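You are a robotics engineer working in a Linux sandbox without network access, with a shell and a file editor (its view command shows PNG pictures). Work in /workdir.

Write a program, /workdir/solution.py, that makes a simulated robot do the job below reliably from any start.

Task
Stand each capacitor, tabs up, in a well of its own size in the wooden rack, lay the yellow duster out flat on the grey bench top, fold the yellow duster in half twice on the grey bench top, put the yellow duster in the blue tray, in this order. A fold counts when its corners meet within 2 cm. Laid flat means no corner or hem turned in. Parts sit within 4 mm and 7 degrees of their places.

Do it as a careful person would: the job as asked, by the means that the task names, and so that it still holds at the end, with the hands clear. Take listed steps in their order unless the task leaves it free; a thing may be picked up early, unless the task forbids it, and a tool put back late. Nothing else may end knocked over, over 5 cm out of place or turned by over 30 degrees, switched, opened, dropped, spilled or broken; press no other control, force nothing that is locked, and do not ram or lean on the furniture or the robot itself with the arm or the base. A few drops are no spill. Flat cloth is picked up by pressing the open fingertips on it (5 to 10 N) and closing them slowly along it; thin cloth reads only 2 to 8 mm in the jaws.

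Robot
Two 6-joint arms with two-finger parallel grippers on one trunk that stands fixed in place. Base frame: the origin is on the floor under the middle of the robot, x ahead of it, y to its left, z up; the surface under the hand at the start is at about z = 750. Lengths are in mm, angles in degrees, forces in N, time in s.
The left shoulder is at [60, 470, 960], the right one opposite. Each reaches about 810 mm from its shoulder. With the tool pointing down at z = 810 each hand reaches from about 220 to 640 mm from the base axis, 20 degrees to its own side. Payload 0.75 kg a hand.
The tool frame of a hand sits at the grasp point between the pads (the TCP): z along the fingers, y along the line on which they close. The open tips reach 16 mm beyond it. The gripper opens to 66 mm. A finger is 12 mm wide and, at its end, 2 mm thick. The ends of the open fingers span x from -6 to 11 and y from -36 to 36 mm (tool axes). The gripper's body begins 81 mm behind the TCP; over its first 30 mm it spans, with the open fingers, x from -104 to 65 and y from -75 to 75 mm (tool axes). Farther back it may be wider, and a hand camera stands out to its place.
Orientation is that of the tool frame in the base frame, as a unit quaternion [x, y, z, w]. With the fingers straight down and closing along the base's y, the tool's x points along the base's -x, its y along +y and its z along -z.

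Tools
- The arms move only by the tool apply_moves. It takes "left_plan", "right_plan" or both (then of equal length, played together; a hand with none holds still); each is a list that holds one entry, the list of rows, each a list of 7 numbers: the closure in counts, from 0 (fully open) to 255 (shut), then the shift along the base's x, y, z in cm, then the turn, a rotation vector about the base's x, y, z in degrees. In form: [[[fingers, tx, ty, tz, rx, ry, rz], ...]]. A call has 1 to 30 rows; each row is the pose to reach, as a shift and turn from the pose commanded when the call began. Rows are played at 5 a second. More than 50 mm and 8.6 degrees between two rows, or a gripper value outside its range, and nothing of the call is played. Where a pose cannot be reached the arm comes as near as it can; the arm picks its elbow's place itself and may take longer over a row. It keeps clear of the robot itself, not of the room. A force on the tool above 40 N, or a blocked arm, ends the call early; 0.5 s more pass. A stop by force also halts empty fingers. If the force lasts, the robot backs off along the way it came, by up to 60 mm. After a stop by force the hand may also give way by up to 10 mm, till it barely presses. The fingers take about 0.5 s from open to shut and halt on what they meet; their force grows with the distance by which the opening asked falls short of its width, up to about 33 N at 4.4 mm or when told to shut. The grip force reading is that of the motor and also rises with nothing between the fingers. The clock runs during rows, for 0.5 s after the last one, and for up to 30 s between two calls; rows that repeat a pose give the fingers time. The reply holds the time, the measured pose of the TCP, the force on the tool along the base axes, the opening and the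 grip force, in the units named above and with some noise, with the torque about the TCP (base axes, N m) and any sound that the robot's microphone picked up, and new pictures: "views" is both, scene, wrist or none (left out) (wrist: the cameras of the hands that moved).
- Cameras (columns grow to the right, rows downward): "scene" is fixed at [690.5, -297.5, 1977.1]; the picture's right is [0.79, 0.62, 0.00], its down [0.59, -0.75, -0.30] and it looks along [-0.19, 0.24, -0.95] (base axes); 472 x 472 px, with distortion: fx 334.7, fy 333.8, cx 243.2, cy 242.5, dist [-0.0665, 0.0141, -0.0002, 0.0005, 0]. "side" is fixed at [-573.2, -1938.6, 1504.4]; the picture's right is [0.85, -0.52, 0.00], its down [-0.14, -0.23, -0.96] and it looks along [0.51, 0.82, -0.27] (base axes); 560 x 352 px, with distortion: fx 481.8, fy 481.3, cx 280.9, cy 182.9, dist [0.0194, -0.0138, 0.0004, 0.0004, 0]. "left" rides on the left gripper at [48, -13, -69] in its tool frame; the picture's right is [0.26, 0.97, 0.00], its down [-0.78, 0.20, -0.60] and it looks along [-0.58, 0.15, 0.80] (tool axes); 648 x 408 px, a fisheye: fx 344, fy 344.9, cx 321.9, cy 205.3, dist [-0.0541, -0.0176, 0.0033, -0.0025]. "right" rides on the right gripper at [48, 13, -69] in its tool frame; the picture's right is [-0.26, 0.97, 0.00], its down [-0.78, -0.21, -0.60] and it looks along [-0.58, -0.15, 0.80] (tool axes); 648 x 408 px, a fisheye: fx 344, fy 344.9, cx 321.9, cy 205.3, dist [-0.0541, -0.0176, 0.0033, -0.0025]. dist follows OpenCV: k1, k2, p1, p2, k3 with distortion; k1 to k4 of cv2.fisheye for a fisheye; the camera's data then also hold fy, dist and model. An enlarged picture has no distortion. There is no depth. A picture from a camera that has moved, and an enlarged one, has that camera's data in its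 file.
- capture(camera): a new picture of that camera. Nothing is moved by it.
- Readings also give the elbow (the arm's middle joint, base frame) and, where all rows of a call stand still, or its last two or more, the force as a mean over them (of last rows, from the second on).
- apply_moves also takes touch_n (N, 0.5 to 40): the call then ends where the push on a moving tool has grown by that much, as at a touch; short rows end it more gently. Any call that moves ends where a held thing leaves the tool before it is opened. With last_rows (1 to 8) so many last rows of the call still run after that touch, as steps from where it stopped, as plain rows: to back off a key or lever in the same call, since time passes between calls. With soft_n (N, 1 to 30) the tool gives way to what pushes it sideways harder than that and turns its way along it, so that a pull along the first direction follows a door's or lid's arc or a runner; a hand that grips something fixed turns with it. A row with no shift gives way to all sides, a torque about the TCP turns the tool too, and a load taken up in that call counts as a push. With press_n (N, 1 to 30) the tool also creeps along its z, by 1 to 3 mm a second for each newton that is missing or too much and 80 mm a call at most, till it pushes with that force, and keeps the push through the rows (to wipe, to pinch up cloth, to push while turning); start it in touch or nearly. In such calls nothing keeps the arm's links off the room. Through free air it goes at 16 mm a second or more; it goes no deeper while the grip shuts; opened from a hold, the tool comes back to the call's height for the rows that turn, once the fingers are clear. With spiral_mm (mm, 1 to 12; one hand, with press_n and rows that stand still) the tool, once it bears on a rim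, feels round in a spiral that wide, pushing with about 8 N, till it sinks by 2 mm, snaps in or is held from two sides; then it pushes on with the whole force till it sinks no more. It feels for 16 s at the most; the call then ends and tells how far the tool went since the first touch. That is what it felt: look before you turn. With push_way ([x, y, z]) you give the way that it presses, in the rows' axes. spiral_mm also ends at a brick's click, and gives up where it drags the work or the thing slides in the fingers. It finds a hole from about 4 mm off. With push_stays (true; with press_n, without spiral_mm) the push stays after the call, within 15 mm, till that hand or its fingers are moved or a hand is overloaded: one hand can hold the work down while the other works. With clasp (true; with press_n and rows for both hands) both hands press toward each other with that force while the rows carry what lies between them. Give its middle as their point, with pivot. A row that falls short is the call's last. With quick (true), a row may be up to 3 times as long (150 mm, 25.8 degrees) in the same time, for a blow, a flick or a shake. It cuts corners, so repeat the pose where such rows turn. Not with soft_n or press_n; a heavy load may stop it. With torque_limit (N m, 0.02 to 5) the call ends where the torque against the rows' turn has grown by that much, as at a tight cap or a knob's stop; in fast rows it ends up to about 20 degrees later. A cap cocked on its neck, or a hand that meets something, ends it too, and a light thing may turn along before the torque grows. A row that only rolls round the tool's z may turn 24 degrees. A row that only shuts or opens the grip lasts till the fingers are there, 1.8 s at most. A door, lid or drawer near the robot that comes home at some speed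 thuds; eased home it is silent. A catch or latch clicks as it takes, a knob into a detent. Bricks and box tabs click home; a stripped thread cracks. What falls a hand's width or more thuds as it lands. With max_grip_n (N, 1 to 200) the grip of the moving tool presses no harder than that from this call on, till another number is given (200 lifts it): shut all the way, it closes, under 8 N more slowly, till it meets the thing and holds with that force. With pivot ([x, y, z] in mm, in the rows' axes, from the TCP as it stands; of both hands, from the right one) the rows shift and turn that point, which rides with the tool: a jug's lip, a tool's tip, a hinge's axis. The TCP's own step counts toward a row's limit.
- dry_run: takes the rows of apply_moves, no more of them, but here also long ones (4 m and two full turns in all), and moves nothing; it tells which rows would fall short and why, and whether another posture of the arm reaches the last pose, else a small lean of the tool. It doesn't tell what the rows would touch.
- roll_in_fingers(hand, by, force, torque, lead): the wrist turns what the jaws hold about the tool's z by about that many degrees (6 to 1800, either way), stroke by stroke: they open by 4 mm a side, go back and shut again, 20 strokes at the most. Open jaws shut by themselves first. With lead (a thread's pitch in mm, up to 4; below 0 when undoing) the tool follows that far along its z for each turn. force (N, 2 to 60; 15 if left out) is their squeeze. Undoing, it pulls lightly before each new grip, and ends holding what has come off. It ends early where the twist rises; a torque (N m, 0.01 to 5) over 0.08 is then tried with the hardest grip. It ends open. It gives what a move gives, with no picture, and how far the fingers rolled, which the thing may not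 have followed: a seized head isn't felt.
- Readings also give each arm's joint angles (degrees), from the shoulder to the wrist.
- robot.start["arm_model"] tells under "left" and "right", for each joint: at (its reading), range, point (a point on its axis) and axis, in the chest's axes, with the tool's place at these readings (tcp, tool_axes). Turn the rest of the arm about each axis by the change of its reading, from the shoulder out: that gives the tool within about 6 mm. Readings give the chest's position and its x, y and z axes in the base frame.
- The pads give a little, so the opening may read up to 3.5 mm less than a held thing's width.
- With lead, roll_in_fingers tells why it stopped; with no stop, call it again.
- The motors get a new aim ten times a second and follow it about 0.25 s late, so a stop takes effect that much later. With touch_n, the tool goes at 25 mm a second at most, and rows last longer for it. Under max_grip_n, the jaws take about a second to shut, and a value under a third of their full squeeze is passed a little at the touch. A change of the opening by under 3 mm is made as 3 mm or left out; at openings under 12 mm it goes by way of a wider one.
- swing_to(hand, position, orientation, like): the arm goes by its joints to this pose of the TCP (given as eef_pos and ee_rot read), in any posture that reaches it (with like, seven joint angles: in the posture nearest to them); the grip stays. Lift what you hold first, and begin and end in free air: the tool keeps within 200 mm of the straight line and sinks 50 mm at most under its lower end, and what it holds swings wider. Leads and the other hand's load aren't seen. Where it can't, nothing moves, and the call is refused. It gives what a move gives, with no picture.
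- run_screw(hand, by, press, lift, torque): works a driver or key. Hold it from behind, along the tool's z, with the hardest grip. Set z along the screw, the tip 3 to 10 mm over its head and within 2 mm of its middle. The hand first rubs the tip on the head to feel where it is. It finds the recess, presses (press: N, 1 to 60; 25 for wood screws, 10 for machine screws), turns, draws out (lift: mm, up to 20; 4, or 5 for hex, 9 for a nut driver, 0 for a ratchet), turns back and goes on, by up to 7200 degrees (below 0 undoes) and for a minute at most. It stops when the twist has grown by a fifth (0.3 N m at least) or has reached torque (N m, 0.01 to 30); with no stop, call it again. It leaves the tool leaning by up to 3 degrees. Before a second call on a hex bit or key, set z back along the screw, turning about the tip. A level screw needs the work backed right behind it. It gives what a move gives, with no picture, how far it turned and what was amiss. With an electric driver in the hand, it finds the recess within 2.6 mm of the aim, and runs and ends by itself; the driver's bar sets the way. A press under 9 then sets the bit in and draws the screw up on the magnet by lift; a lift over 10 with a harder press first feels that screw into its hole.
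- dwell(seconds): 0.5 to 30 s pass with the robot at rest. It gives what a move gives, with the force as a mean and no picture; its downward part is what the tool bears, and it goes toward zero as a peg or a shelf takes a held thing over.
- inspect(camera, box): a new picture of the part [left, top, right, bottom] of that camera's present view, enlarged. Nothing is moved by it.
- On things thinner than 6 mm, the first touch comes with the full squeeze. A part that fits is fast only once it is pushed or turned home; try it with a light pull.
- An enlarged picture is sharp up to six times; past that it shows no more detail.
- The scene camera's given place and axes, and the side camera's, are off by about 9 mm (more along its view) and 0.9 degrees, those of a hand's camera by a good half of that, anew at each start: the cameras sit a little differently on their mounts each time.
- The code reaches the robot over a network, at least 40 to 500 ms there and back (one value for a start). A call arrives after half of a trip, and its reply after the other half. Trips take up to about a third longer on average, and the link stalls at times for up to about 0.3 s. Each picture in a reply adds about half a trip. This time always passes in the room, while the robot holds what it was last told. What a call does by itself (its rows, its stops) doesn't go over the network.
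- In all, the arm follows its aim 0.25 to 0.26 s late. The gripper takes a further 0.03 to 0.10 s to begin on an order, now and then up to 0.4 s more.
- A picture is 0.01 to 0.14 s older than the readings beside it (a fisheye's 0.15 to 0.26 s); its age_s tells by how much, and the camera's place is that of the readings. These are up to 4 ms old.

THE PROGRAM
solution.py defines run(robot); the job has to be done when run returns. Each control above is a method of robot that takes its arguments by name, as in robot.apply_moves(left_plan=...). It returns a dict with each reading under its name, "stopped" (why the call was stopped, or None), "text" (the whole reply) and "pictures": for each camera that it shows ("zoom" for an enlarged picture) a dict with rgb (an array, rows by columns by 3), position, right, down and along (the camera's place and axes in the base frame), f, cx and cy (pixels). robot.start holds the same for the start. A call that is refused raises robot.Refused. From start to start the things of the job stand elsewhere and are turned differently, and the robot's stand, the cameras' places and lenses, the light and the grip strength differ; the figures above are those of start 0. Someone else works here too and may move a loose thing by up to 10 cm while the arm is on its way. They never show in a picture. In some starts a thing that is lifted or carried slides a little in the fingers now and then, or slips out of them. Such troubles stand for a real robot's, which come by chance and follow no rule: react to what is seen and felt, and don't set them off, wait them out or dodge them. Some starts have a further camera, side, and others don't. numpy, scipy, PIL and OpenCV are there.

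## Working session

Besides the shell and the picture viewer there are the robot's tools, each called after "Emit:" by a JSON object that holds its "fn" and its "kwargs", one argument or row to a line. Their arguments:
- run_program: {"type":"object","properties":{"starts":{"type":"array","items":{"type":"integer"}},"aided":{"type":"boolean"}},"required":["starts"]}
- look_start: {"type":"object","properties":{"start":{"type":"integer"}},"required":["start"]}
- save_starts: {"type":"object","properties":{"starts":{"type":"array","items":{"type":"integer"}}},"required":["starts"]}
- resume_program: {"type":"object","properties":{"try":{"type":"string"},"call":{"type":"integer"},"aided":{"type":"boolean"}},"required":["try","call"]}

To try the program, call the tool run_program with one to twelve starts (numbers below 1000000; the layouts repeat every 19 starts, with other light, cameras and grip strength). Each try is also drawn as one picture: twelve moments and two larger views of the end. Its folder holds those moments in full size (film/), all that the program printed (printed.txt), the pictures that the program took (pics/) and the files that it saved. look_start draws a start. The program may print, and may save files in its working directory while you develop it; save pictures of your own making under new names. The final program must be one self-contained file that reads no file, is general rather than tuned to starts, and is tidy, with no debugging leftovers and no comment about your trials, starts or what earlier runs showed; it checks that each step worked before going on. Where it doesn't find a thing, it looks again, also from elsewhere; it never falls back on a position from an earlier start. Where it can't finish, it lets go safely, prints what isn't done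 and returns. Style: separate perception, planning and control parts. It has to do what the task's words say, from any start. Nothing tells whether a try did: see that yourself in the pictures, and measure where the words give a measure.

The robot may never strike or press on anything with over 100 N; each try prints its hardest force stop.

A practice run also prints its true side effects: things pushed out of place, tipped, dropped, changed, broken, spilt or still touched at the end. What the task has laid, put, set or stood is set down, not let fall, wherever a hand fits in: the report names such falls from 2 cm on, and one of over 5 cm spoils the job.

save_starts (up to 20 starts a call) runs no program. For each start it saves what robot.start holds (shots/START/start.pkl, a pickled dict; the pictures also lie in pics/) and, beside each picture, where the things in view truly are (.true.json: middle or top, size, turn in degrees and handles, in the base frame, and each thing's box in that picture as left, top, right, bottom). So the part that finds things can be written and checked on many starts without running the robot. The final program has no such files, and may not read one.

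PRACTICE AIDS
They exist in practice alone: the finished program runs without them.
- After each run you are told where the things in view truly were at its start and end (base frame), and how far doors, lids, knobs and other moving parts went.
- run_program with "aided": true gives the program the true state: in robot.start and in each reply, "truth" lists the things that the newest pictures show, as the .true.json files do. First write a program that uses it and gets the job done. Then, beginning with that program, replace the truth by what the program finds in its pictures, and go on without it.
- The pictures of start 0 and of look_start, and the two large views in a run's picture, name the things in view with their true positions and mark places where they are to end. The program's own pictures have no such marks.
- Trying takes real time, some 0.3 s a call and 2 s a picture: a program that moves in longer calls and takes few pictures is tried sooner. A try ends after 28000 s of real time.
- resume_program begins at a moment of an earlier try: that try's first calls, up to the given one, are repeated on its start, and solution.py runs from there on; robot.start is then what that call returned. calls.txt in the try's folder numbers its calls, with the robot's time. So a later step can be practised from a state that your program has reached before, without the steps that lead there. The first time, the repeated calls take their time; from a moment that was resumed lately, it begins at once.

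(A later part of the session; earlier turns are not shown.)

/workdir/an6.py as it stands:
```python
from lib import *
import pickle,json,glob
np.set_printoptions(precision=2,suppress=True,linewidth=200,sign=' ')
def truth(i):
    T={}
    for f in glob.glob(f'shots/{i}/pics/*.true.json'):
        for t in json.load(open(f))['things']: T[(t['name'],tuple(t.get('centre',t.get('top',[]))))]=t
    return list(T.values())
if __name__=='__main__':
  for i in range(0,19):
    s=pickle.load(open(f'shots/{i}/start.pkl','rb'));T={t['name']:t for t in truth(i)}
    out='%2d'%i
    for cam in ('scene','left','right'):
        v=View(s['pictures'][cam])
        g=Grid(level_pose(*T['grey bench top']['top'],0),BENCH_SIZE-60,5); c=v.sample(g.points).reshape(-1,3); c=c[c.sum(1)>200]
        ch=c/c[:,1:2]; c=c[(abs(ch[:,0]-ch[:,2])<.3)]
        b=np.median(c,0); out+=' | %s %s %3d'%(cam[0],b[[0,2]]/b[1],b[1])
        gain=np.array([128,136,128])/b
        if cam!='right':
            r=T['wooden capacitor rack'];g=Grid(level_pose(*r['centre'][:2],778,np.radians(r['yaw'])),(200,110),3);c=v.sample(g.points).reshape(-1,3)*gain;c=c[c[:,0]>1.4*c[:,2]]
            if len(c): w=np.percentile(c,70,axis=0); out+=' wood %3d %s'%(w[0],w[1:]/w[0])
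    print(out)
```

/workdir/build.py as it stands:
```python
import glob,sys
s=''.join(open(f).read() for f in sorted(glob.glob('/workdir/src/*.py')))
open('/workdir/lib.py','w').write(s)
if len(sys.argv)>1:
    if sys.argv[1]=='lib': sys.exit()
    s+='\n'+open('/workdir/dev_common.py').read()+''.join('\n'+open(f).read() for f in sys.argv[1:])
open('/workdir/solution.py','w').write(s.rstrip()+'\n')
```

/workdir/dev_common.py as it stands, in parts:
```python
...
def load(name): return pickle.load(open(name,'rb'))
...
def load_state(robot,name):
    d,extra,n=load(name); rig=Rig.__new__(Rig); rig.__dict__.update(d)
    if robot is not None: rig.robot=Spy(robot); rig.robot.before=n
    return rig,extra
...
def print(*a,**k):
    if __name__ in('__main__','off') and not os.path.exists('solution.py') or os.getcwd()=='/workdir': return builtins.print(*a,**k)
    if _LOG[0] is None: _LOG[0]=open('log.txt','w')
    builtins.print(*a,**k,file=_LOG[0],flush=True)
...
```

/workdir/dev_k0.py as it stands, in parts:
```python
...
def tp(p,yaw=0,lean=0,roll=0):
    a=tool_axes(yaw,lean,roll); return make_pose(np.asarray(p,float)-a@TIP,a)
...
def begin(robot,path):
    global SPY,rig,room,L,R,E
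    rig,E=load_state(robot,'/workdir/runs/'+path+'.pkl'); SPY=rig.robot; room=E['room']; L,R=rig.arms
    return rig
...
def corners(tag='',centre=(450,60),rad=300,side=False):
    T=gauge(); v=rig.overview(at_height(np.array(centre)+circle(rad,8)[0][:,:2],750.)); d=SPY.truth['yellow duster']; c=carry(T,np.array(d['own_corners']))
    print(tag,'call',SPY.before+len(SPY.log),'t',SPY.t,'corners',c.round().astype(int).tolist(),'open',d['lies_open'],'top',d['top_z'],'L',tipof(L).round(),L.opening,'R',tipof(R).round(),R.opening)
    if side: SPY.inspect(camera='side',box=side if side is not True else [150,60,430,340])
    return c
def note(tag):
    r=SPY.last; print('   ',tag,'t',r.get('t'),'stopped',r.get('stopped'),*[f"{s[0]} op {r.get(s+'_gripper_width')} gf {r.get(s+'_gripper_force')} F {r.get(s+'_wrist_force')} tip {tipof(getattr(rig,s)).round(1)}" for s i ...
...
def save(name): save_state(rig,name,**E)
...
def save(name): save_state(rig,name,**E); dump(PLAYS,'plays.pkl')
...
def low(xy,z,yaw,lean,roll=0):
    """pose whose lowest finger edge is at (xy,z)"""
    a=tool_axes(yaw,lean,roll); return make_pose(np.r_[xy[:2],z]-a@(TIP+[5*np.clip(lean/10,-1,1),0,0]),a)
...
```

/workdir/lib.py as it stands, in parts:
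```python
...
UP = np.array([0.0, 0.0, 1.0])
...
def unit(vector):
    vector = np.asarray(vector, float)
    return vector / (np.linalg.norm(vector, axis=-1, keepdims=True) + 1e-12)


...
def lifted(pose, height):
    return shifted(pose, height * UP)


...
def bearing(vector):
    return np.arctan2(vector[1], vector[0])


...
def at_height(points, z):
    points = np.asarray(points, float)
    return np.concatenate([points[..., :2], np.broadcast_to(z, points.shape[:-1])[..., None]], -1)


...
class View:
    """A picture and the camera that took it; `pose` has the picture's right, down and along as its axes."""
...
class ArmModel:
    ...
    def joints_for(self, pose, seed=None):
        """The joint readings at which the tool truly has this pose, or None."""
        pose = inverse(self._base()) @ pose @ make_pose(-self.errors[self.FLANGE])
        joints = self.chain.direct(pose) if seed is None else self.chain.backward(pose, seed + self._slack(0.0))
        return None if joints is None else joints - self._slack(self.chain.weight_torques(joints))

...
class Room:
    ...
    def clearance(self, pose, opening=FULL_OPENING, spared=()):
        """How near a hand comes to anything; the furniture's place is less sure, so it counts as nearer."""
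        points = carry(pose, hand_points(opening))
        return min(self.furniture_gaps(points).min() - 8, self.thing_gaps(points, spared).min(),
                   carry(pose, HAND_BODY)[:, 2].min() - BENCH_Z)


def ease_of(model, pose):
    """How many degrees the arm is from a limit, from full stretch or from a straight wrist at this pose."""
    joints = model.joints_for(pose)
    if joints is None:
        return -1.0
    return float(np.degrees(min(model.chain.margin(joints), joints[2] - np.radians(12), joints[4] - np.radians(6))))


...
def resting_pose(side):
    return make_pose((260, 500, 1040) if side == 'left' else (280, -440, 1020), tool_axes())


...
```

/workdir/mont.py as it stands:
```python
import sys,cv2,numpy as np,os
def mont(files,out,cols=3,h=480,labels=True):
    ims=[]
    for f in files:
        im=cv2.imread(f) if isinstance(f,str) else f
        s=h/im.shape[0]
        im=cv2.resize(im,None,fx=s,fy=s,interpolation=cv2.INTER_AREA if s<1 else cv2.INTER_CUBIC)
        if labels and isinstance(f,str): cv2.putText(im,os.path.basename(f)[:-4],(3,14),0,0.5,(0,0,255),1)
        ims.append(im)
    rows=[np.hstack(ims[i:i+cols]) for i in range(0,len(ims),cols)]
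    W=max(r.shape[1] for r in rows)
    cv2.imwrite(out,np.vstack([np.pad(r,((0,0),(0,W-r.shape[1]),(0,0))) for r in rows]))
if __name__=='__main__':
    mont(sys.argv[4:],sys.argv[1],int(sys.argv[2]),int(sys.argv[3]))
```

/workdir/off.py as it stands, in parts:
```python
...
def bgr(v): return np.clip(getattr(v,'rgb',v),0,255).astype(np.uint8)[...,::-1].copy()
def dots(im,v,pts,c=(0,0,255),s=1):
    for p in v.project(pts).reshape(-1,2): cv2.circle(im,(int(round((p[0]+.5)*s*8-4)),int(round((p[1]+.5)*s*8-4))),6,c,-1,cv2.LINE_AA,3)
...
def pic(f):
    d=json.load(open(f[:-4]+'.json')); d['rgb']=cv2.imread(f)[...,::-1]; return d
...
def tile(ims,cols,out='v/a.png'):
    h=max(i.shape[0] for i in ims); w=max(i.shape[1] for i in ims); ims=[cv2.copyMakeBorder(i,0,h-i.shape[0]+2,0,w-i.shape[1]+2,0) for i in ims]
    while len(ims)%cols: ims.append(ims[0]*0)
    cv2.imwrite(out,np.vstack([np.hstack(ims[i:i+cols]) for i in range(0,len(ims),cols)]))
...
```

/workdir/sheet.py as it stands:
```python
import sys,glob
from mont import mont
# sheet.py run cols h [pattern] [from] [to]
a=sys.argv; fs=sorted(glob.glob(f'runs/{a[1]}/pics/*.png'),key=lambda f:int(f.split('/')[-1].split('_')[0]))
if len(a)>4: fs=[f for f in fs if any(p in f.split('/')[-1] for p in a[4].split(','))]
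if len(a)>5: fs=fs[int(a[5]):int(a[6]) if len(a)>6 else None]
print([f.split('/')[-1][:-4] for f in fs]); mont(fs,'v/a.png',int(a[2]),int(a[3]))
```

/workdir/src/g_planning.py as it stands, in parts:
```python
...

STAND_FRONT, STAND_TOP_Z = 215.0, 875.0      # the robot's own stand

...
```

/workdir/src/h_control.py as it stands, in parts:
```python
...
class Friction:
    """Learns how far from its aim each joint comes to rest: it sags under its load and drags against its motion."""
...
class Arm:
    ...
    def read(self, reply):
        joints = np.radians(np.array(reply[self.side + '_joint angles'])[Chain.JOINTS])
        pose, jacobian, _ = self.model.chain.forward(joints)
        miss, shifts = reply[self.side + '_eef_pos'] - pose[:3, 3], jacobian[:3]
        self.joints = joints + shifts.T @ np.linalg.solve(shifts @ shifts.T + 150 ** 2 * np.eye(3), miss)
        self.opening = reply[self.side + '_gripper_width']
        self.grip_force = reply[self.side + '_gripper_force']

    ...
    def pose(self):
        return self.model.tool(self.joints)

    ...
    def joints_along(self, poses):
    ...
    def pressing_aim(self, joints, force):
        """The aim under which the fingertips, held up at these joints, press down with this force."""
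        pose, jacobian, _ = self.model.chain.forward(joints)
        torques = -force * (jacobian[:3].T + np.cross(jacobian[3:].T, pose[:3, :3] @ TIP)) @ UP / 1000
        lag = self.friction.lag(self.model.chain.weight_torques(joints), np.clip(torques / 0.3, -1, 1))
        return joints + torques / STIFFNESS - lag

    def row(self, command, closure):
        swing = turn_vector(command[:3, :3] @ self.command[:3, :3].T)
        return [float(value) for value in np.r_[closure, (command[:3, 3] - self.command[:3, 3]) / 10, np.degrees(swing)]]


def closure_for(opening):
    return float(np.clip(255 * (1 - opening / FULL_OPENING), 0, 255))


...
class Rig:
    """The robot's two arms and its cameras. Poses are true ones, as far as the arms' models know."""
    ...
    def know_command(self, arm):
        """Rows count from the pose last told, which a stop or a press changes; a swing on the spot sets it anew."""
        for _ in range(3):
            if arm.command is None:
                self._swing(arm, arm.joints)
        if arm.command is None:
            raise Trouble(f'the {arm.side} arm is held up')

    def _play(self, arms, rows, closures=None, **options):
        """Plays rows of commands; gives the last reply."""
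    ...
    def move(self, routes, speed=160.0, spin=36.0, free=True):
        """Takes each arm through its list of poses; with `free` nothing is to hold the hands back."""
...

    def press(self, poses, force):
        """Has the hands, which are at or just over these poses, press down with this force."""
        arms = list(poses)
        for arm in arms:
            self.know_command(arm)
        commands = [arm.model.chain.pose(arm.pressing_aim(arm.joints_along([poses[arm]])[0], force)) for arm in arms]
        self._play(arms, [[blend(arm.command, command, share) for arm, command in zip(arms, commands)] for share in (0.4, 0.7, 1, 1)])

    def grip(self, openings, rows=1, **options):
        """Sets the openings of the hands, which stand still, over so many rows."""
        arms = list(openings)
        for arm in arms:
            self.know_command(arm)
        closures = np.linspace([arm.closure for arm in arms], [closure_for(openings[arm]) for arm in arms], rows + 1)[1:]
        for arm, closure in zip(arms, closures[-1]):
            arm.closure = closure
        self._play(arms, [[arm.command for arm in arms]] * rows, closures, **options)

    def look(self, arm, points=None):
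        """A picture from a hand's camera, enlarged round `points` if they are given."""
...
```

View /workdir/v/a.png

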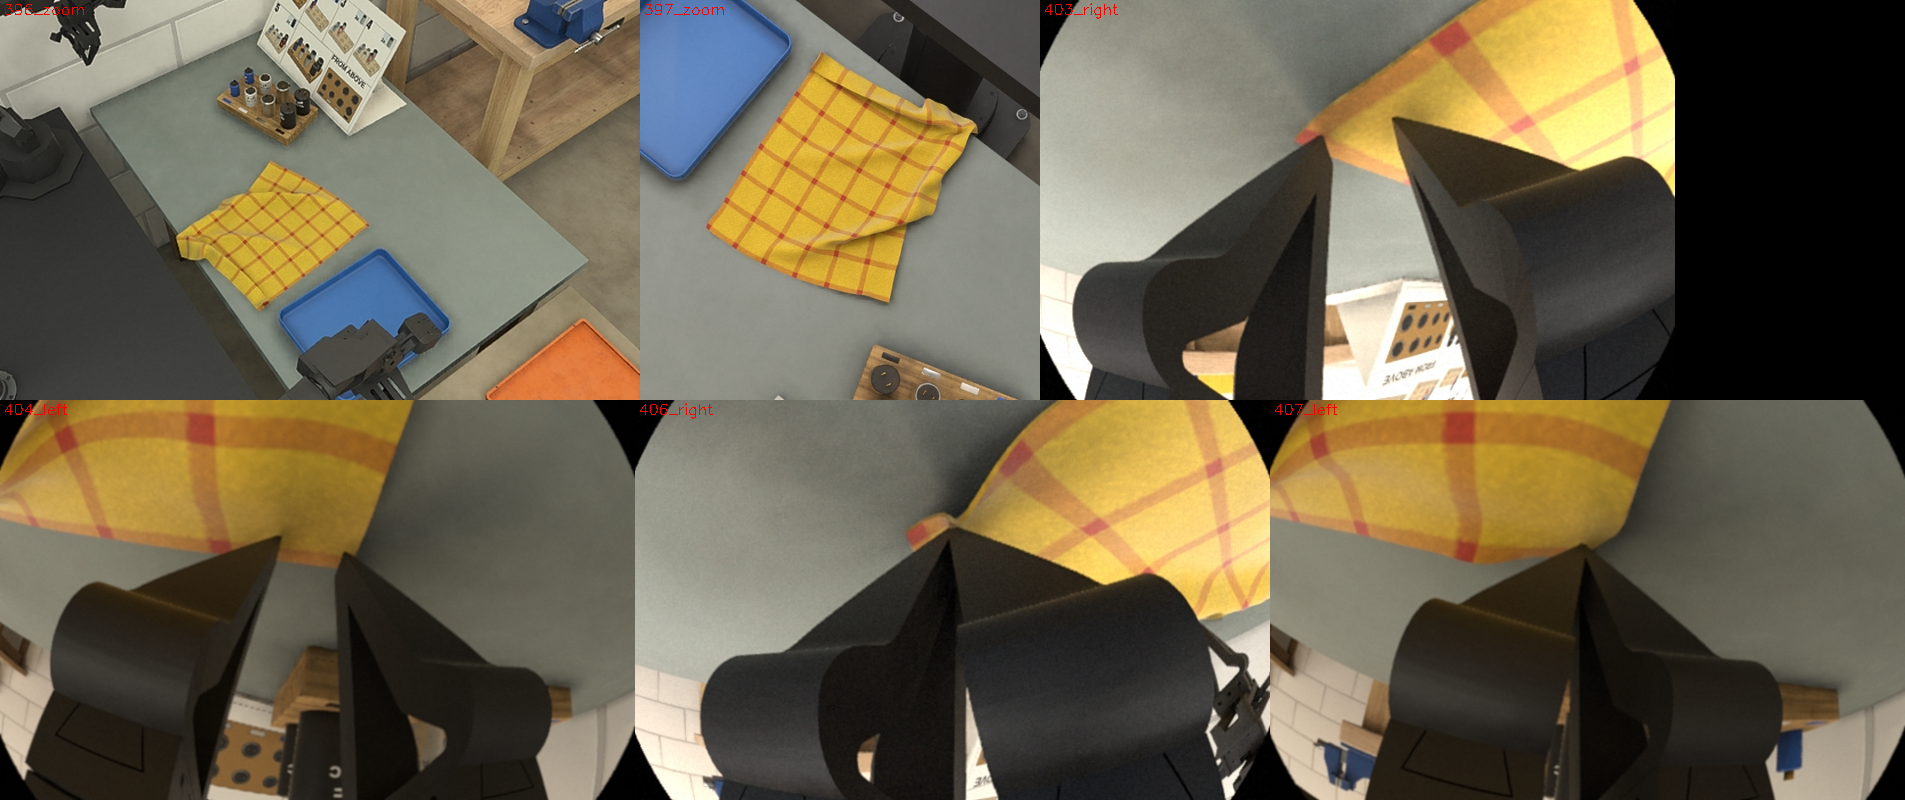

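```bash
cd /workdir && sed -i "s/,25,\([25]\),/,34,\1,/g" dev_k5.py && tail -3 dev_k5.py && python3 build.py dev_k0.py dev_k5.py
```

```text
    # draw the cloth's corner nearer first
    for t in [('edge',30,34,5,3),('bis',30,34,5,3),('edge',24,34,5,3),('bis',24,34,5,3),('edge',36,34,5,3),('bis',36,34,5,3),('edge',30,34,2,3),('bis',30,34,2,1),('edge',44,34,5,3)]:
        trial(R,0,*t)
```

Emit:
{"fn": "resume_program", "kwargs": {
  "try": "runs/018_start13",
  "call": 345,
  "aided": true
}}

```text
start 13: the program ran to its end; ended at 758 s after 119 calls; force stops 0; side effects: none; picture: runs/021_start13/film.png
truly, at the start (base frame, mm): wooden capacitor rack middle [621.0, 366.0, 764.0], turned -72.0 degrees; blue capacitor middle [427.0, 353.0, 782.0], turned -123.0 degrees; blue capacitor middle [353.0, 551.0, 782.0], turned -109.0 degrees; white capacitor middle [352.0, 221.0, 785.0], turned -55.0 degrees; white capacitor middle [349.0, 462.0, 785.0], turned -62.0 degrees; silver capacitor middle [417.0, 456.0, 789.0], turned -81.0 degrees; silver capacitor middle [478.0, 445.0, 789.0], turned -80.0 degrees; black capacitor middle [476.0, 505.0, 793.0], turned -93.0 degrees; black capacitor middle [310.0, 282.0, 793.0], turned -96.0 degrees; yellow duster middle [431.0, 66.0, 768.0], its own corners [[517.0, 90.0, 751.0], [569.0, 37.0, 763.0], [298.0, 75.0, 752.0], [399.0, 164.0, 751.0]], 26% lying open; grey bench top top [600.0, 115.0, 750.0], turned 90.0 degrees; duster tray top [450.0, -250.0, 754.0], turned -90.0 degrees; blue tray middle [450.0, -250.0, 765.0], turned -90.0 degrees
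truly, at the end (base frame, mm): wooden capacitor rack middle [622.0, 366.0, 764.0], turned -72.0 degrees; blue capacitor middle [630.0, 461.0, 790.0], turned -113.0 degrees; blue capacitor middle [575.0, 443.0, 790.0], turned -139.0 degrees; white capacitor middle [592.0, 392.0, 793.0], turned -25.0 degrees; white capacitor middle [647.0, 409.0, 793.0], turned -52.0 degrees; silver capacitor middle [608.0, 337.0, 797.0], turned -89.0 degrees; silver capacitor middle [664.0, 354.0, 797.0], turned -111.0 degrees; black capacitor middle [682.0, 296.0, 801.0], turned -73.0 degrees; black capacitor middle [627.0, 278.0, 801.0], turned -117.0 degrees; yellow duster middle [479.0, -4.0, 755.0], its own corners [[667.0, -127.0, 765.0], [631.0, 124.0, 759.0], [291.0, 145.0, 751.0], [306.0, -135.0, 764.0]], 82% lying open; grey bench top top [600.0, 115.0, 750.0], turned 90.0 degrees; duster tray top [450.0, -250.0, 754.0], turned -90.0 degrees; blue tray middle [450.0, -250.0, 765.0], turned -90.0 degrees
```

```bash
cd /workdir; cat runs/021_start13/log.txt | cut -c1-130; python3 sheet.py 021_start13 6 210 right
```

```text
start call 346 t 556.4 corners [[615, -69, 751], [534, 213, 760], [244, 132, 716], [300, -102, 770]] open 0.75 top 776.0 L [  251.
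== edge op 30 lean 34 F 5 rows 3 call 347 t 556.4 corners [[615, -69, 751], [534, 213, 760], [244, 132, 716], [300, -102, 770]] op
stopped in row 4 (right hand): the held thing left the tool; the commanded pose is now the measured one
   RESULT F 12.7 z 754.4 closed 2.7 None lifted 0.0 t 572.5
== bis op 30 lean 34 F 5 rows 3 call 362 t 583.6 corners [[617, -83, 760], [542, 203, 759], [242, 134, 717], [300, -102, 770]] ope
stopped in row 5 (right hand): the held thing left the tool; the commanded pose is now the measured one
   RESULT F 12.2 z 754.6 closed 1.4 None lifted 0.3 t 597.2
== edge op 24 lean 34 F 5 rows 3 call 375 t 606.9 corners [[618, -85, 751], [546, 200, 758], [239, 134, 720], [305, -106, 770]] op
   RESULT F 12.6 z 754.4 closed 8.1 stopped in row 2 (right hand): the held thing left the tool; the commanded pose is now the mea
== bis op 24 lean 34 F 5 rows 3 call 389 t 626.3 corners [[621, -99, 751], [558, 185, 758], [234, 137, 726], [304, -110, 769]] ope
stopped in row 4 (right hand): the held thing left the tool; the commanded pose is now the measured one
   RESULT F 12.4 z 754.5 closed 6.2 None lifted 0.0 t 639.6
== edge op 36 lean 34 F 5 rows 3 call 402 t 649.5 corners [[625, -103, 751], [560, 184, 758], [231, 138, 729], [305, -112, 769]] o
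   RESULT F 12.2 z 754.5 closed 3.0 None lifted 2.4 t 662.7
== bis op 36 lean 34 F 5 rows 3 call 415 t 676.9 corners [[627, -110, 751], [573, 172, 757], [230, 145, 746], [306, -118, 769]] op
stopped in row 5 (right hand): the held thing left the tool; the commanded pose is now the measured one
   RESULT F 12.5 z 754.8 closed 2.7 None lifted 0.0 t 690.6
== edge op 30 lean 34 F 2 rows 3 call 429 t 700.6 corners [[648, -121, 761], [588, 162, 758], [248, 141, 751], [314, -137, 761]] o
   RESULT F 10.7 z 754.7 closed 0.0 None lifted 0.0 t 713.8
== bis op 30 lean 34 F 2 rows 1 call 441 t 722.7 corners [[652, -131, 753], [595, 156, 758], [249, 142, 751], [314, -137, 761]] op
stopped in row 5 (right hand): the held thing left the tool; the commanded pose is now the measured one
   RESULT F 9.7 z 754.7 closed 0.0 None lifted 0.0 t 731.6
== edge op 44 lean 34 F 5 rows 3 call 454 t 741.3 corners [[663, -141, 751], [608, 147, 759], [265, 142, 751], [309, -139, 757]] o
   RESULT F 10.6 z 754.5 closed 1.9 None lifted 1.9 t 750.8
['404_right', '406_right', '419_right', '421_right', '432_right', '435_right', '447_right', '449_right', '461_right', '463_right', '475_right', '477_right', '489_right', '491_right', '502_right', '504_right', '515_right', '517_right']
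```

View /workdir/v/a.png

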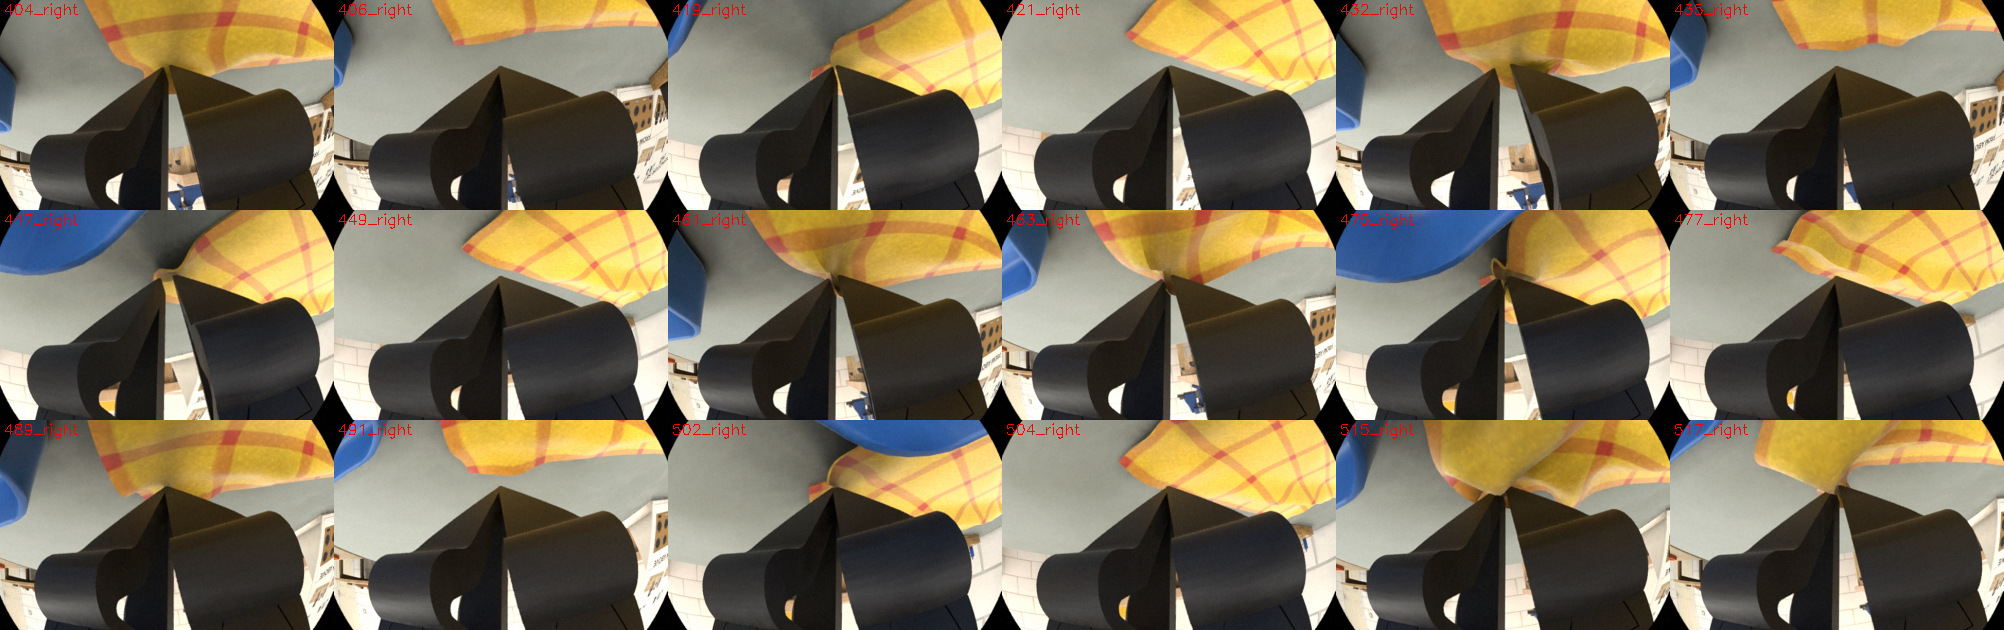

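```bash
cd /workdir
python3 - <<'E'
p='src/h_control.py'; s=open(p).read()
a=s.index("    def press(self"); b=s.index("    def grip(self")
s=s[:a]+'''    def press(self, routes, force, openings=None):
        """Takes the fingertips through these poses, one to a row, pressing down with this force.

        `openings` holds the grips' opening for each row.
        """
        arms = list(routes)
        for arm in arms:
            self.know_command(arm)
        commands = [[arm.model.chain.pose(arm.pressing_aim(joints, force)) for joints in arm.joints_along(routes[arm])] for arm in arms]
        closures = None if openings is None else [[closure_for(opening)] * len(arms) for opening in openings]
        for arm in arms if closures else ():
            arm.closure = closures[-1][0]
        self._play(arms, list(zip(*commands)), closures)

'''+s[b:]
open(p,'w').write(s)
E
cat >> dev_k0.py <<'E'
def ls(d): return {a:[p] for a,p in d.items()}
def kpinch(spec,opening=44,force=4,look=False,hover=40,z=751.5,lift=15,slide=1.0):
    """spec: arm->(inner finger xy, outward unit vec, yaw, lean)"""
    for a in spec: a.closure=closure_for(opening)
    at=lambda h,o:{a:low(s[0]+s[1]*(opening/2+slide*(o-opening)/2),z+h,*s[2:]) for a,s in spec.items()}
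    rig.move(ls(at(hover,opening))); rig.move(ls(at(3,opening)),speed=80)
    rig.press({a:[p]*3 for a,p in at(0,opening).items()},force); note('pressed')
    if look: [rig.look(a) for a in spec]
    os_=list(np.arange(opening-5,11,-5))+[0,0,0,0]
    rig.press({a:[at(0,o)[a] for o in os_] for a in spec},force,os_); note('closed')
    if SPY.last['stopped']: print(SPY.last['stopped'])
    if look: [rig.look(a) for a in spec]
    rig.move(ls(at(lift,0)),speed=60,free=False); note('lifted')
E
cat > dev_k5.py <<'E'
def run(robot):
    begin(robot,'018_start13/flat')
    L.friction=Friction(); L.command=None; R.command=None
    c=corners('start')
    e=unit(at_height(c[1]-c[0],0)); n=np.cross(UP,e); yaw=np.degrees(bearing(-n))
    kpinch({R:(c[0]+e*49+n*12,-e,yaw+8,33),L:(c[1]-e*49+n*12,e,yaw-20,20)},opening=42,look=True)
    H=((L,20+91,-15),(R,20-91,15))
    path=[(520,900,40),(560,1140,55),(660,1140,60)]
    rig.move({a:[tp((x,y,z),w,l) for x,z,l in path] for a,y,w in H},speed=140,free=False); note('hang')
    c=corners('hang',side=True); save('hang')
    path=[(650,1112,58),(610,1075,55),(470,940,42),(330,800,36),(292,764,35),(284,758,35)]
    rig.move({a:[tp((x,y,z),w,l) for x,z,l in path] for a,y,w in H},speed=130,free=False); note('down')
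    c=corners('down',side=True); [rig.look(a) for a in(L,R)]; save('down')
    rig.grip({L:42,R:42},rows=3); [rig.look(a) for a in(L,R)]
    rig.move({a:[lifted(a.pose,60),resting_pose(a.side)] for a in(L,R)})
    c=corners('flat',side=True); save('flat')
E
python3 build.py lib; python3 build.py dev_k0.py dev_k5.py; python3 - <<'E'
from off import *
exec(open('dev_k0.py').read()); 
rig,E=load_state(None,'runs/018_start13/flat.pkl'); L,R=rig.arms
H=((L,20+91,-15),(R,20-91,15))
for x,z,l in [(520,900,40),(560,1140,55),(660,1140,60),(650,1112,58),(610,1075,55),(470,940,42),(330,800,36),(292,764,35),(284,758,35)]:
    print(x,z,[ (round(ease_of(a.model,tp((x,y,z),w,l))), np.degrees(a.model.joints_for(tp((x,y,z),w,l))).round()) for a,y,w in H], [round(E['room'].clearance(tp((x,y,z),w,l))) for a,y,w in H])
print(ease_of(R.model,low((590,-25),751,24,33)),ease_of(R.model,low((596,-45),791,24,33)),ease_of(L.model,low((535,163),751,-4,20)))
E
```

```text
520 900 [(28, array([ 46.,  28.,  88., -39.,  34.,  53.])), (31, array([ 47.,  32.,  80., -32.,  37.,  53.]))] [152, 120]
560 1140 [(46, array([ 44.,  20.,  61., -33.,  52.,  35.])), (37, array([ 46.,  28.,  49., -29.,  57.,  36.]))] [315, 339]AttributeError: 'NoneType' object has no attribute 'degrees'

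The above exception was the direct cause of the following exception:

Traceback (most recent call last):
  File "<stdin>", line 6, in <module>
TypeError: loop of ufunc does not support argument 0 of type NoneType which has no callable degrees method
```

```bash
cd /workdir && sed -i 's/(560,1140,55),(660,1140,60)/(560,1140,65),(660,1140,76)/; s/(650,1112,58),(610,1075,55)/(650,1112,72),(610,1075,62)/' dev_k5.py && python3 build.py dev_k0.py dev_k5.py; python3 - <<'E'
from off import *
exec(open('dev_k0.py').read()); 
rig,E=load_state(None,'runs/018_start13/flat.pkl'); L,R=rig.arms
H=((L,20+91,-15),(R,20-91,15))
for x,z,l in [(520,900,40),(560,1140,65),(660,1140,76),(650,1112,72),(610,1075,62),(470,940,42),(330,800,36),(292,764,35),(284,758,35)]:
    print(x,z,[ (round(ease_of(a.model,tp((x,y,z),w,l)))) for a,y,w in H], [round(E['room'].clearance(tp((x,y,z),w,l))) for a,y,w in H])
print(ease_of(R.model,low((590,-25),751,24,33)),ease_of(R.model,low((596,-45),791,24,33)),ease_of(L.model,low((535,163),751,-4,20)))
E
```

```text
520 900 [28, 31] [152, 120]
560 1140 [33, 37] [312, 320]
660 1140 [22, 26] [234, 314]
650 1112 [22, 27] [230, 292]
610 1075 [28, 32] [241, 270]
470 940 [31, 34] [156, 156]
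330 800 [24, 27] [-19, -19]
292 764 [24, 26] [-56, -56]
284 758 [24, 26] [-64, -64]
3.588315845547329 10.587828404991148 23.05610113354663
```

```bash
cd /workdir && cat > an31.py <<'E'
from off import *
ims=[]
for i in (0,13,2,16):
    for cam in ('side','scene'):
        f=f'shots/{i}/pics/000_{cam}.png'
        if not os.path.exists(f): continue
        v=View(pic(f)); s=2
        im=cv2.resize(bgr(v),None,fx=s,fy=s,interpolation=cv2.INTER_CUBIC)
        for x,z,c in((215,875,(0,0,255)),(170,833,(0,255,0))):
            dots(im,v,np.array([(x,y,z) for y in range(-600,601,40)],float),c,s)
        ims.append(cv2.resize(im,None,fx=600/im.shape[0],fy=600/im.shape[0],interpolation=cv2.INTER_AREA))
    st=pickle.load(open(f'shots/{i}/start.pkl','rb')); print(i,st['chest position'],st['arm_model']['left']['point'][:2])
tile(ims[:4],2,'v/a.png'); tile(ims[4:],2,'v/b.png')
E
python3 an31.py
```

```text
0 [-0.2, -0.0, 960.1] [[60.0, 470.0, -48.0], [60.0, 470.0, 0.0]]
13 [0.1, -0.0, 960.0] [[60.0, 470.0, -48.0], [60.0, 470.0, 0.0]]
2 [-0.1, -0.1, 960.1] [[60.0, 470.0, -48.0], [60.0, 470.0, 0.0]]
16 [-0.1, -0.0, 959.9] [[60.0, 470.0, -48.0], [60.0, 470.0, 0.0]]
```

View /workdir/v/a.png

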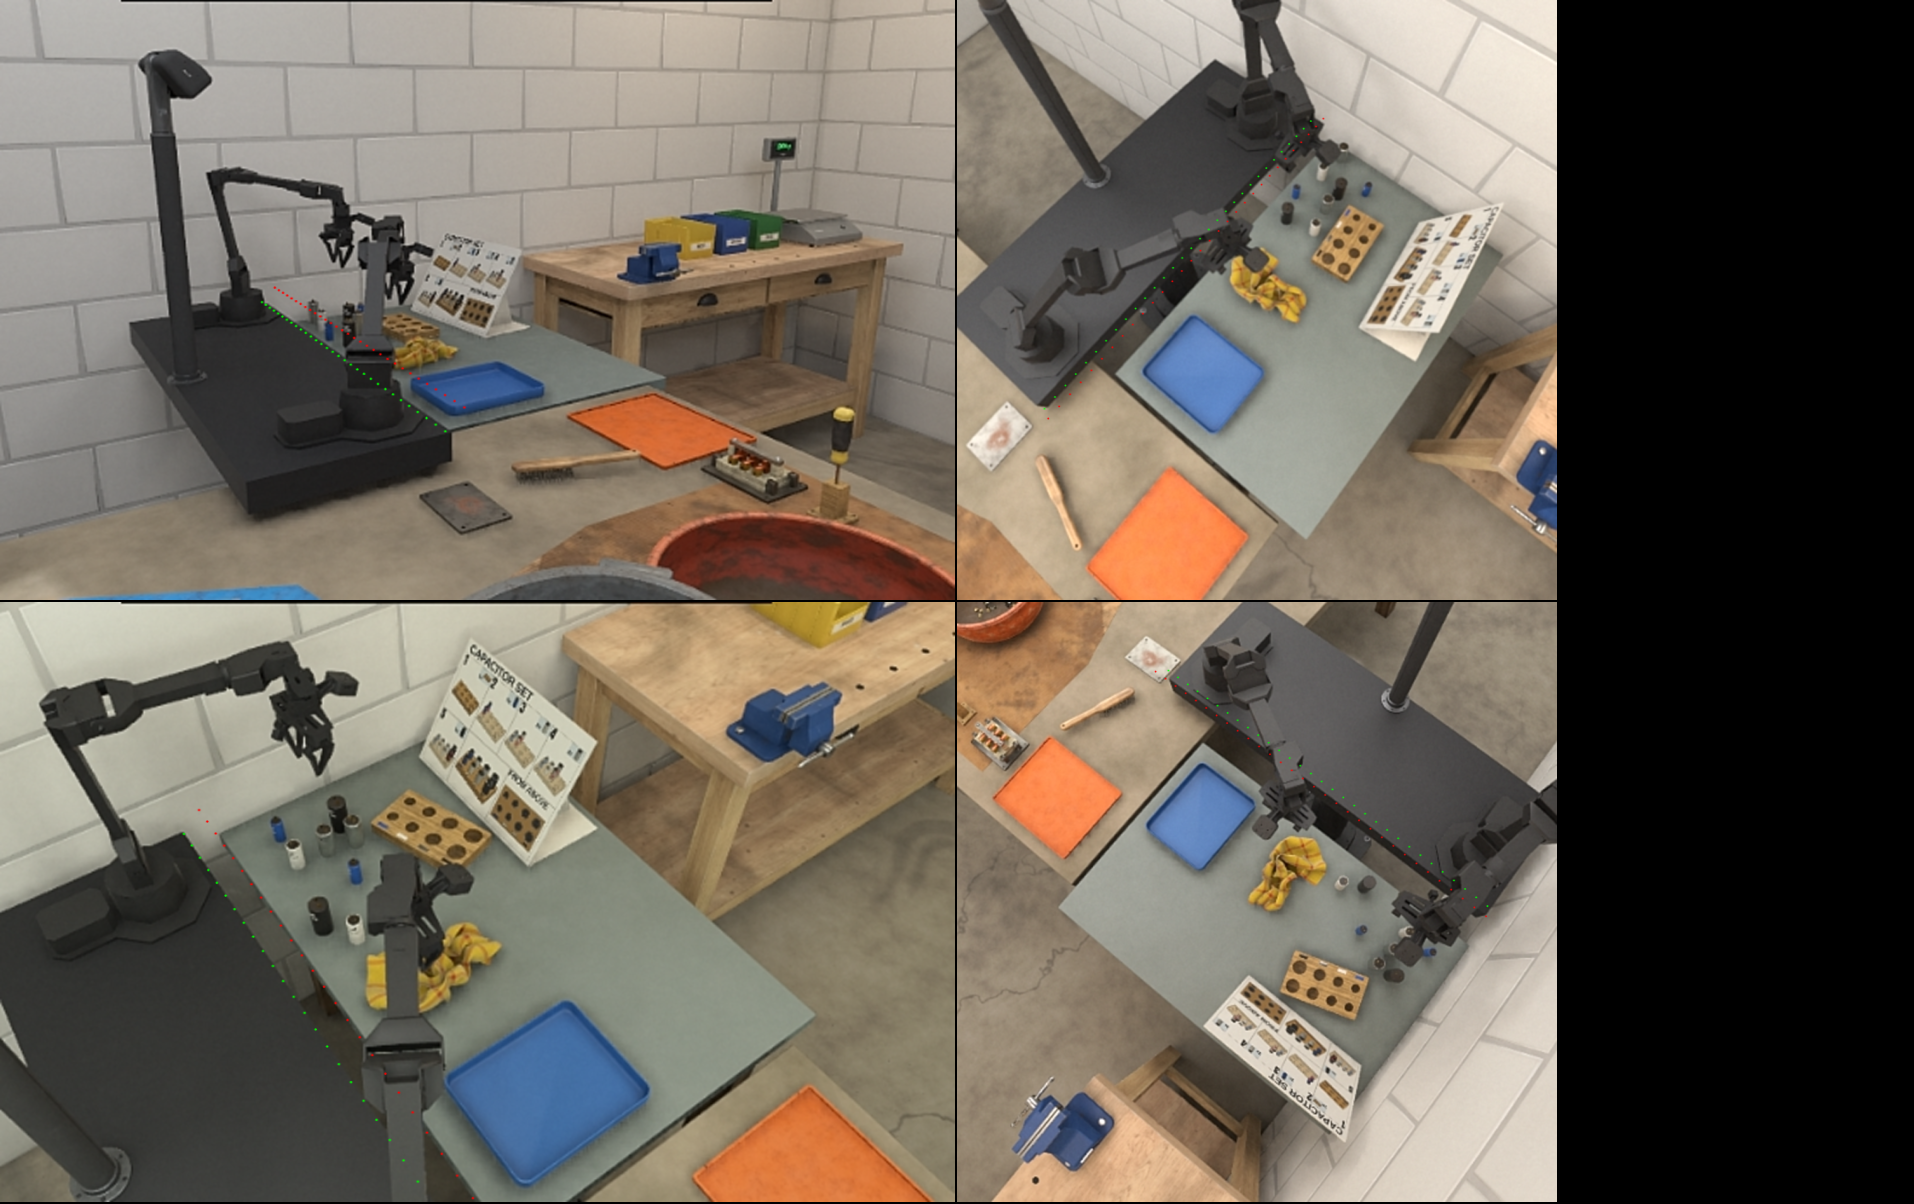

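```bash
cd /workdir && sed -i 's/^STAND_FRONT, STAND_TOP_Z = 215.0, 875.0 /STAND_FRONT, STAND_TOP_Z = 178.0, 832.0 /' src/g_planning.py && sed -i 's/(470,940,42),(330,800,36),(292,764,35),(284,758,35)/(470,940,38),(330,800,14),(292,764,8),(284,758,8)/' dev_k5.py && python3 build.py lib && python3 build.py dev_k0.py dev_k5.py
```

```text
(no output)
```

Emit:
{"fn": "resume_program", "kwargs": {
  "try": "runs/018_start13",
  "call": 345,
  "aided": true
}}

```text
start 13: the program ran to its end; ended at 605 s after 26 calls; force stops 0; side effects: none; picture: runs/022_start13/film.png
truly, at the start (base frame, mm): wooden capacitor rack middle [621.0, 366.0, 764.0], turned -72.0 degrees; blue capacitor middle [427.0, 353.0, 782.0], turned -123.0 degrees; blue capacitor middle [353.0, 551.0, 782.0], turned -109.0 degrees; white capacitor middle [352.0, 221.0, 785.0], turned -55.0 degrees; white capacitor middle [349.0, 462.0, 785.0], turned -62.0 degrees; silver capacitor middle [417.0, 456.0, 789.0], turned -81.0 degrees; silver capacitor middle [478.0, 445.0, 789.0], turned -80.0 degrees; black capacitor middle [476.0, 505.0, 793.0], turned -93.0 degrees; black capacitor middle [310.0, 282.0, 793.0], turned -96.0 degrees; yellow duster middle [431.0, 66.0, 768.0], its own corners [[517.0, 90.0, 751.0], [569.0, 37.0, 763.0], [298.0, 75.0, 752.0], [399.0, 164.0, 751.0]], 26% lying open; grey bench top top [600.0, 115.0, 750.0], turned 90.0 degrees; duster tray top [450.0, -250.0, 754.0], turned -90.0 degrees; blue tray middle [450.0, -250.0, 765.0], turned -90.0 degrees
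truly, at the end (base frame, mm): wooden capacitor rack middle [622.0, 366.0, 764.0], turned -72.0 degrees; blue capacitor middle [630.0, 461.0, 790.0], turned -113.0 degrees; blue capacitor middle [575.0, 443.0, 790.0], turned -139.0 degrees; white capacitor middle [592.0, 392.0, 793.0], turned -25.0 degrees; white capacitor middle [647.0, 409.0, 793.0], turned -52.0 degrees; silver capacitor middle [608.0, 337.0, 797.0], turned -89.0 degrees; silver capacitor middle [664.0, 354.0, 797.0], turned -111.0 degrees; black capacitor middle [682.0, 296.0, 801.0], turned -73.0 degrees; black capacitor middle [627.0, 278.0, 801.0], turned -117.0 degrees; yellow duster middle [434.0, 37.0, 755.0], its own corners [[298.0, -88.0, 759.0], [279.0, 139.0, 757.0], [594.0, 196.0, 753.0], [635.0, -93.0, 754.0]], 81% lying open; grey bench top top [600.0, 115.0, 750.0], turned 90.0 degrees; duster tray top [450.0, -250.0, 754.0], turned -90.0 degrees; blue tray middle [450.0, -250.0, 765.0], turned -90.0 degrees; wire brush middle [380.0, -750.0, 770.0], turned 160.0 degrees; steel motor plate middle [120.0, -750.0, 753.0], turned 90.0 degrees
```

```bash
cd /workdir; cat runs/022_start13/log.txt | cut -c1-200; python3 sheet.py 022_start13 4 300 zoom,left,right 2
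```

```text
start call 346 t 556.4 corners [[615, -69, 751], [534, 213, 760], [244, 132, 716], [300, -102, 770]] open 0.75 top 776.0 L [  251.   503.  1014.] 29.7 R [ 280. -441. 1005.] 29.7
    pressed t 566.4 stopped None l op 41.9 gf 0.3 F [8.7, -7.0, 12.0] tip [ 533.7  181.4  754.2] r op 41.6 gf 0.1 F [8.2, 5.4, 9.6] tip [599.5 -44.1 754.2]
    closed t 569.6 stopped None l op 3.0 gf 6.3 F [-12.4, 13.0, 13.8] tip [ 539.1  168.4  754.3] r op 2.4 gf 5.1 F [-6.7, -10.8, 12.7] tip [596.7 -31.8 754.2]
    lifted t 572.0 stopped None l op 3.0 gf 6.0 F [6.1, -4.2, -0.1] tip [ 541.7  162.8  770.7] r op 2.4 gf 4.7 F [14.7, 14.1, -2.5] tip [593.  -22.5 769.1]
    hang t 577.0 stopped None l op 2.7 gf 5.3 F [-8.6, 8.5, -6.0] tip [  656.3   112.   1138.2] r op 2.4 gf 4.4 F [-9.6, -8.8, -6.7] tip [ 661.   -70.3 1134.9]
hang call 359 t 577.0 corners [[667, -70, 1134], [666, 116, 1122], [612, 161, 764], [651, -105, 755]] open 0.09 top 1152.0 L [  656.   112.  1138.] 2.7 R [ 661.  -70. 1135.] 2.4
STATE hang call 360 t 577.0 real 45
    down t 583.1 stopped None l op 2.7 gf 5.0 F [0.5, -1.7, -1.6] tip [ 284.6  111.2  756.8] r op 2.4 gf 4.8 F [1.5, 4.9, -1.8] tip [283.5 -71.4 755.7]
down call 362 t 583.1 corners [[286, -72, 751], [278, 123, 754], [596, 192, 752], [637, -97, 754]] open 0.77 top 785.0 L [ 285.  111.  757.] 2.7 R [284. -71. 756.] 2.4
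STATE down call 365 t 583.1 real 67
flat call 370 t 604.8 corners [[300, -92, 759], [281, 135, 757], [596, 192, 753], [637, -97, 754]] open 0.81 top 785.0 L [  258.   499.  1022.] 41.6 R [ 278. -440. 1003.] 42.4
STATE flat call 371 t 604.8 real 112
['404_right', '405_left', '407_right', '408_left', '411_zoom', '412_zoom', '414_zoom', '415_zoom', '416_left', '417_right', '420_left', '421_right', '423_zoom', '424_zoom']
```

View /workdir/v/a.png

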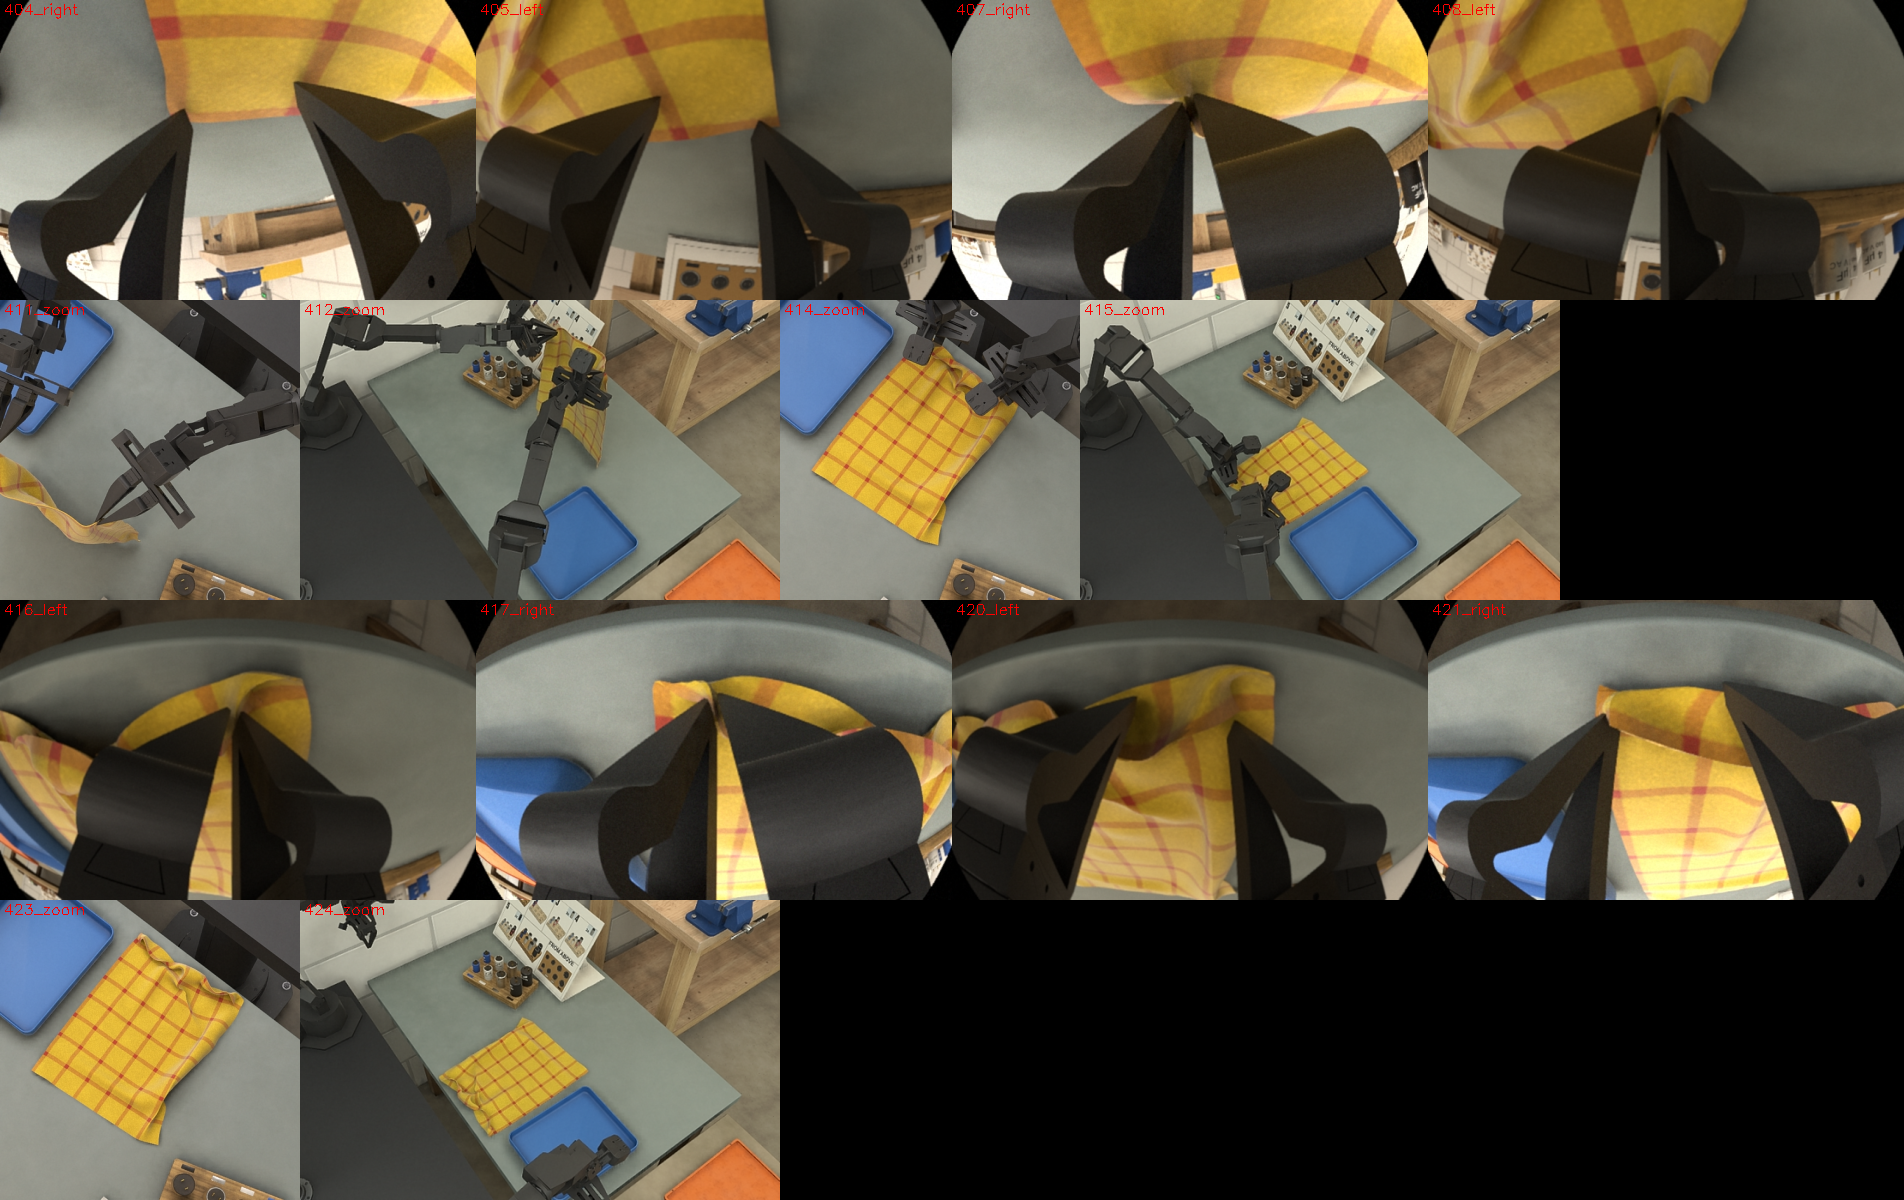

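```bash
cd /workdir && python3 mont.py v/a.png 3 640 runs/022_start13/pics/{411,412,423}_zoom.png
```

```text
(no output)
```

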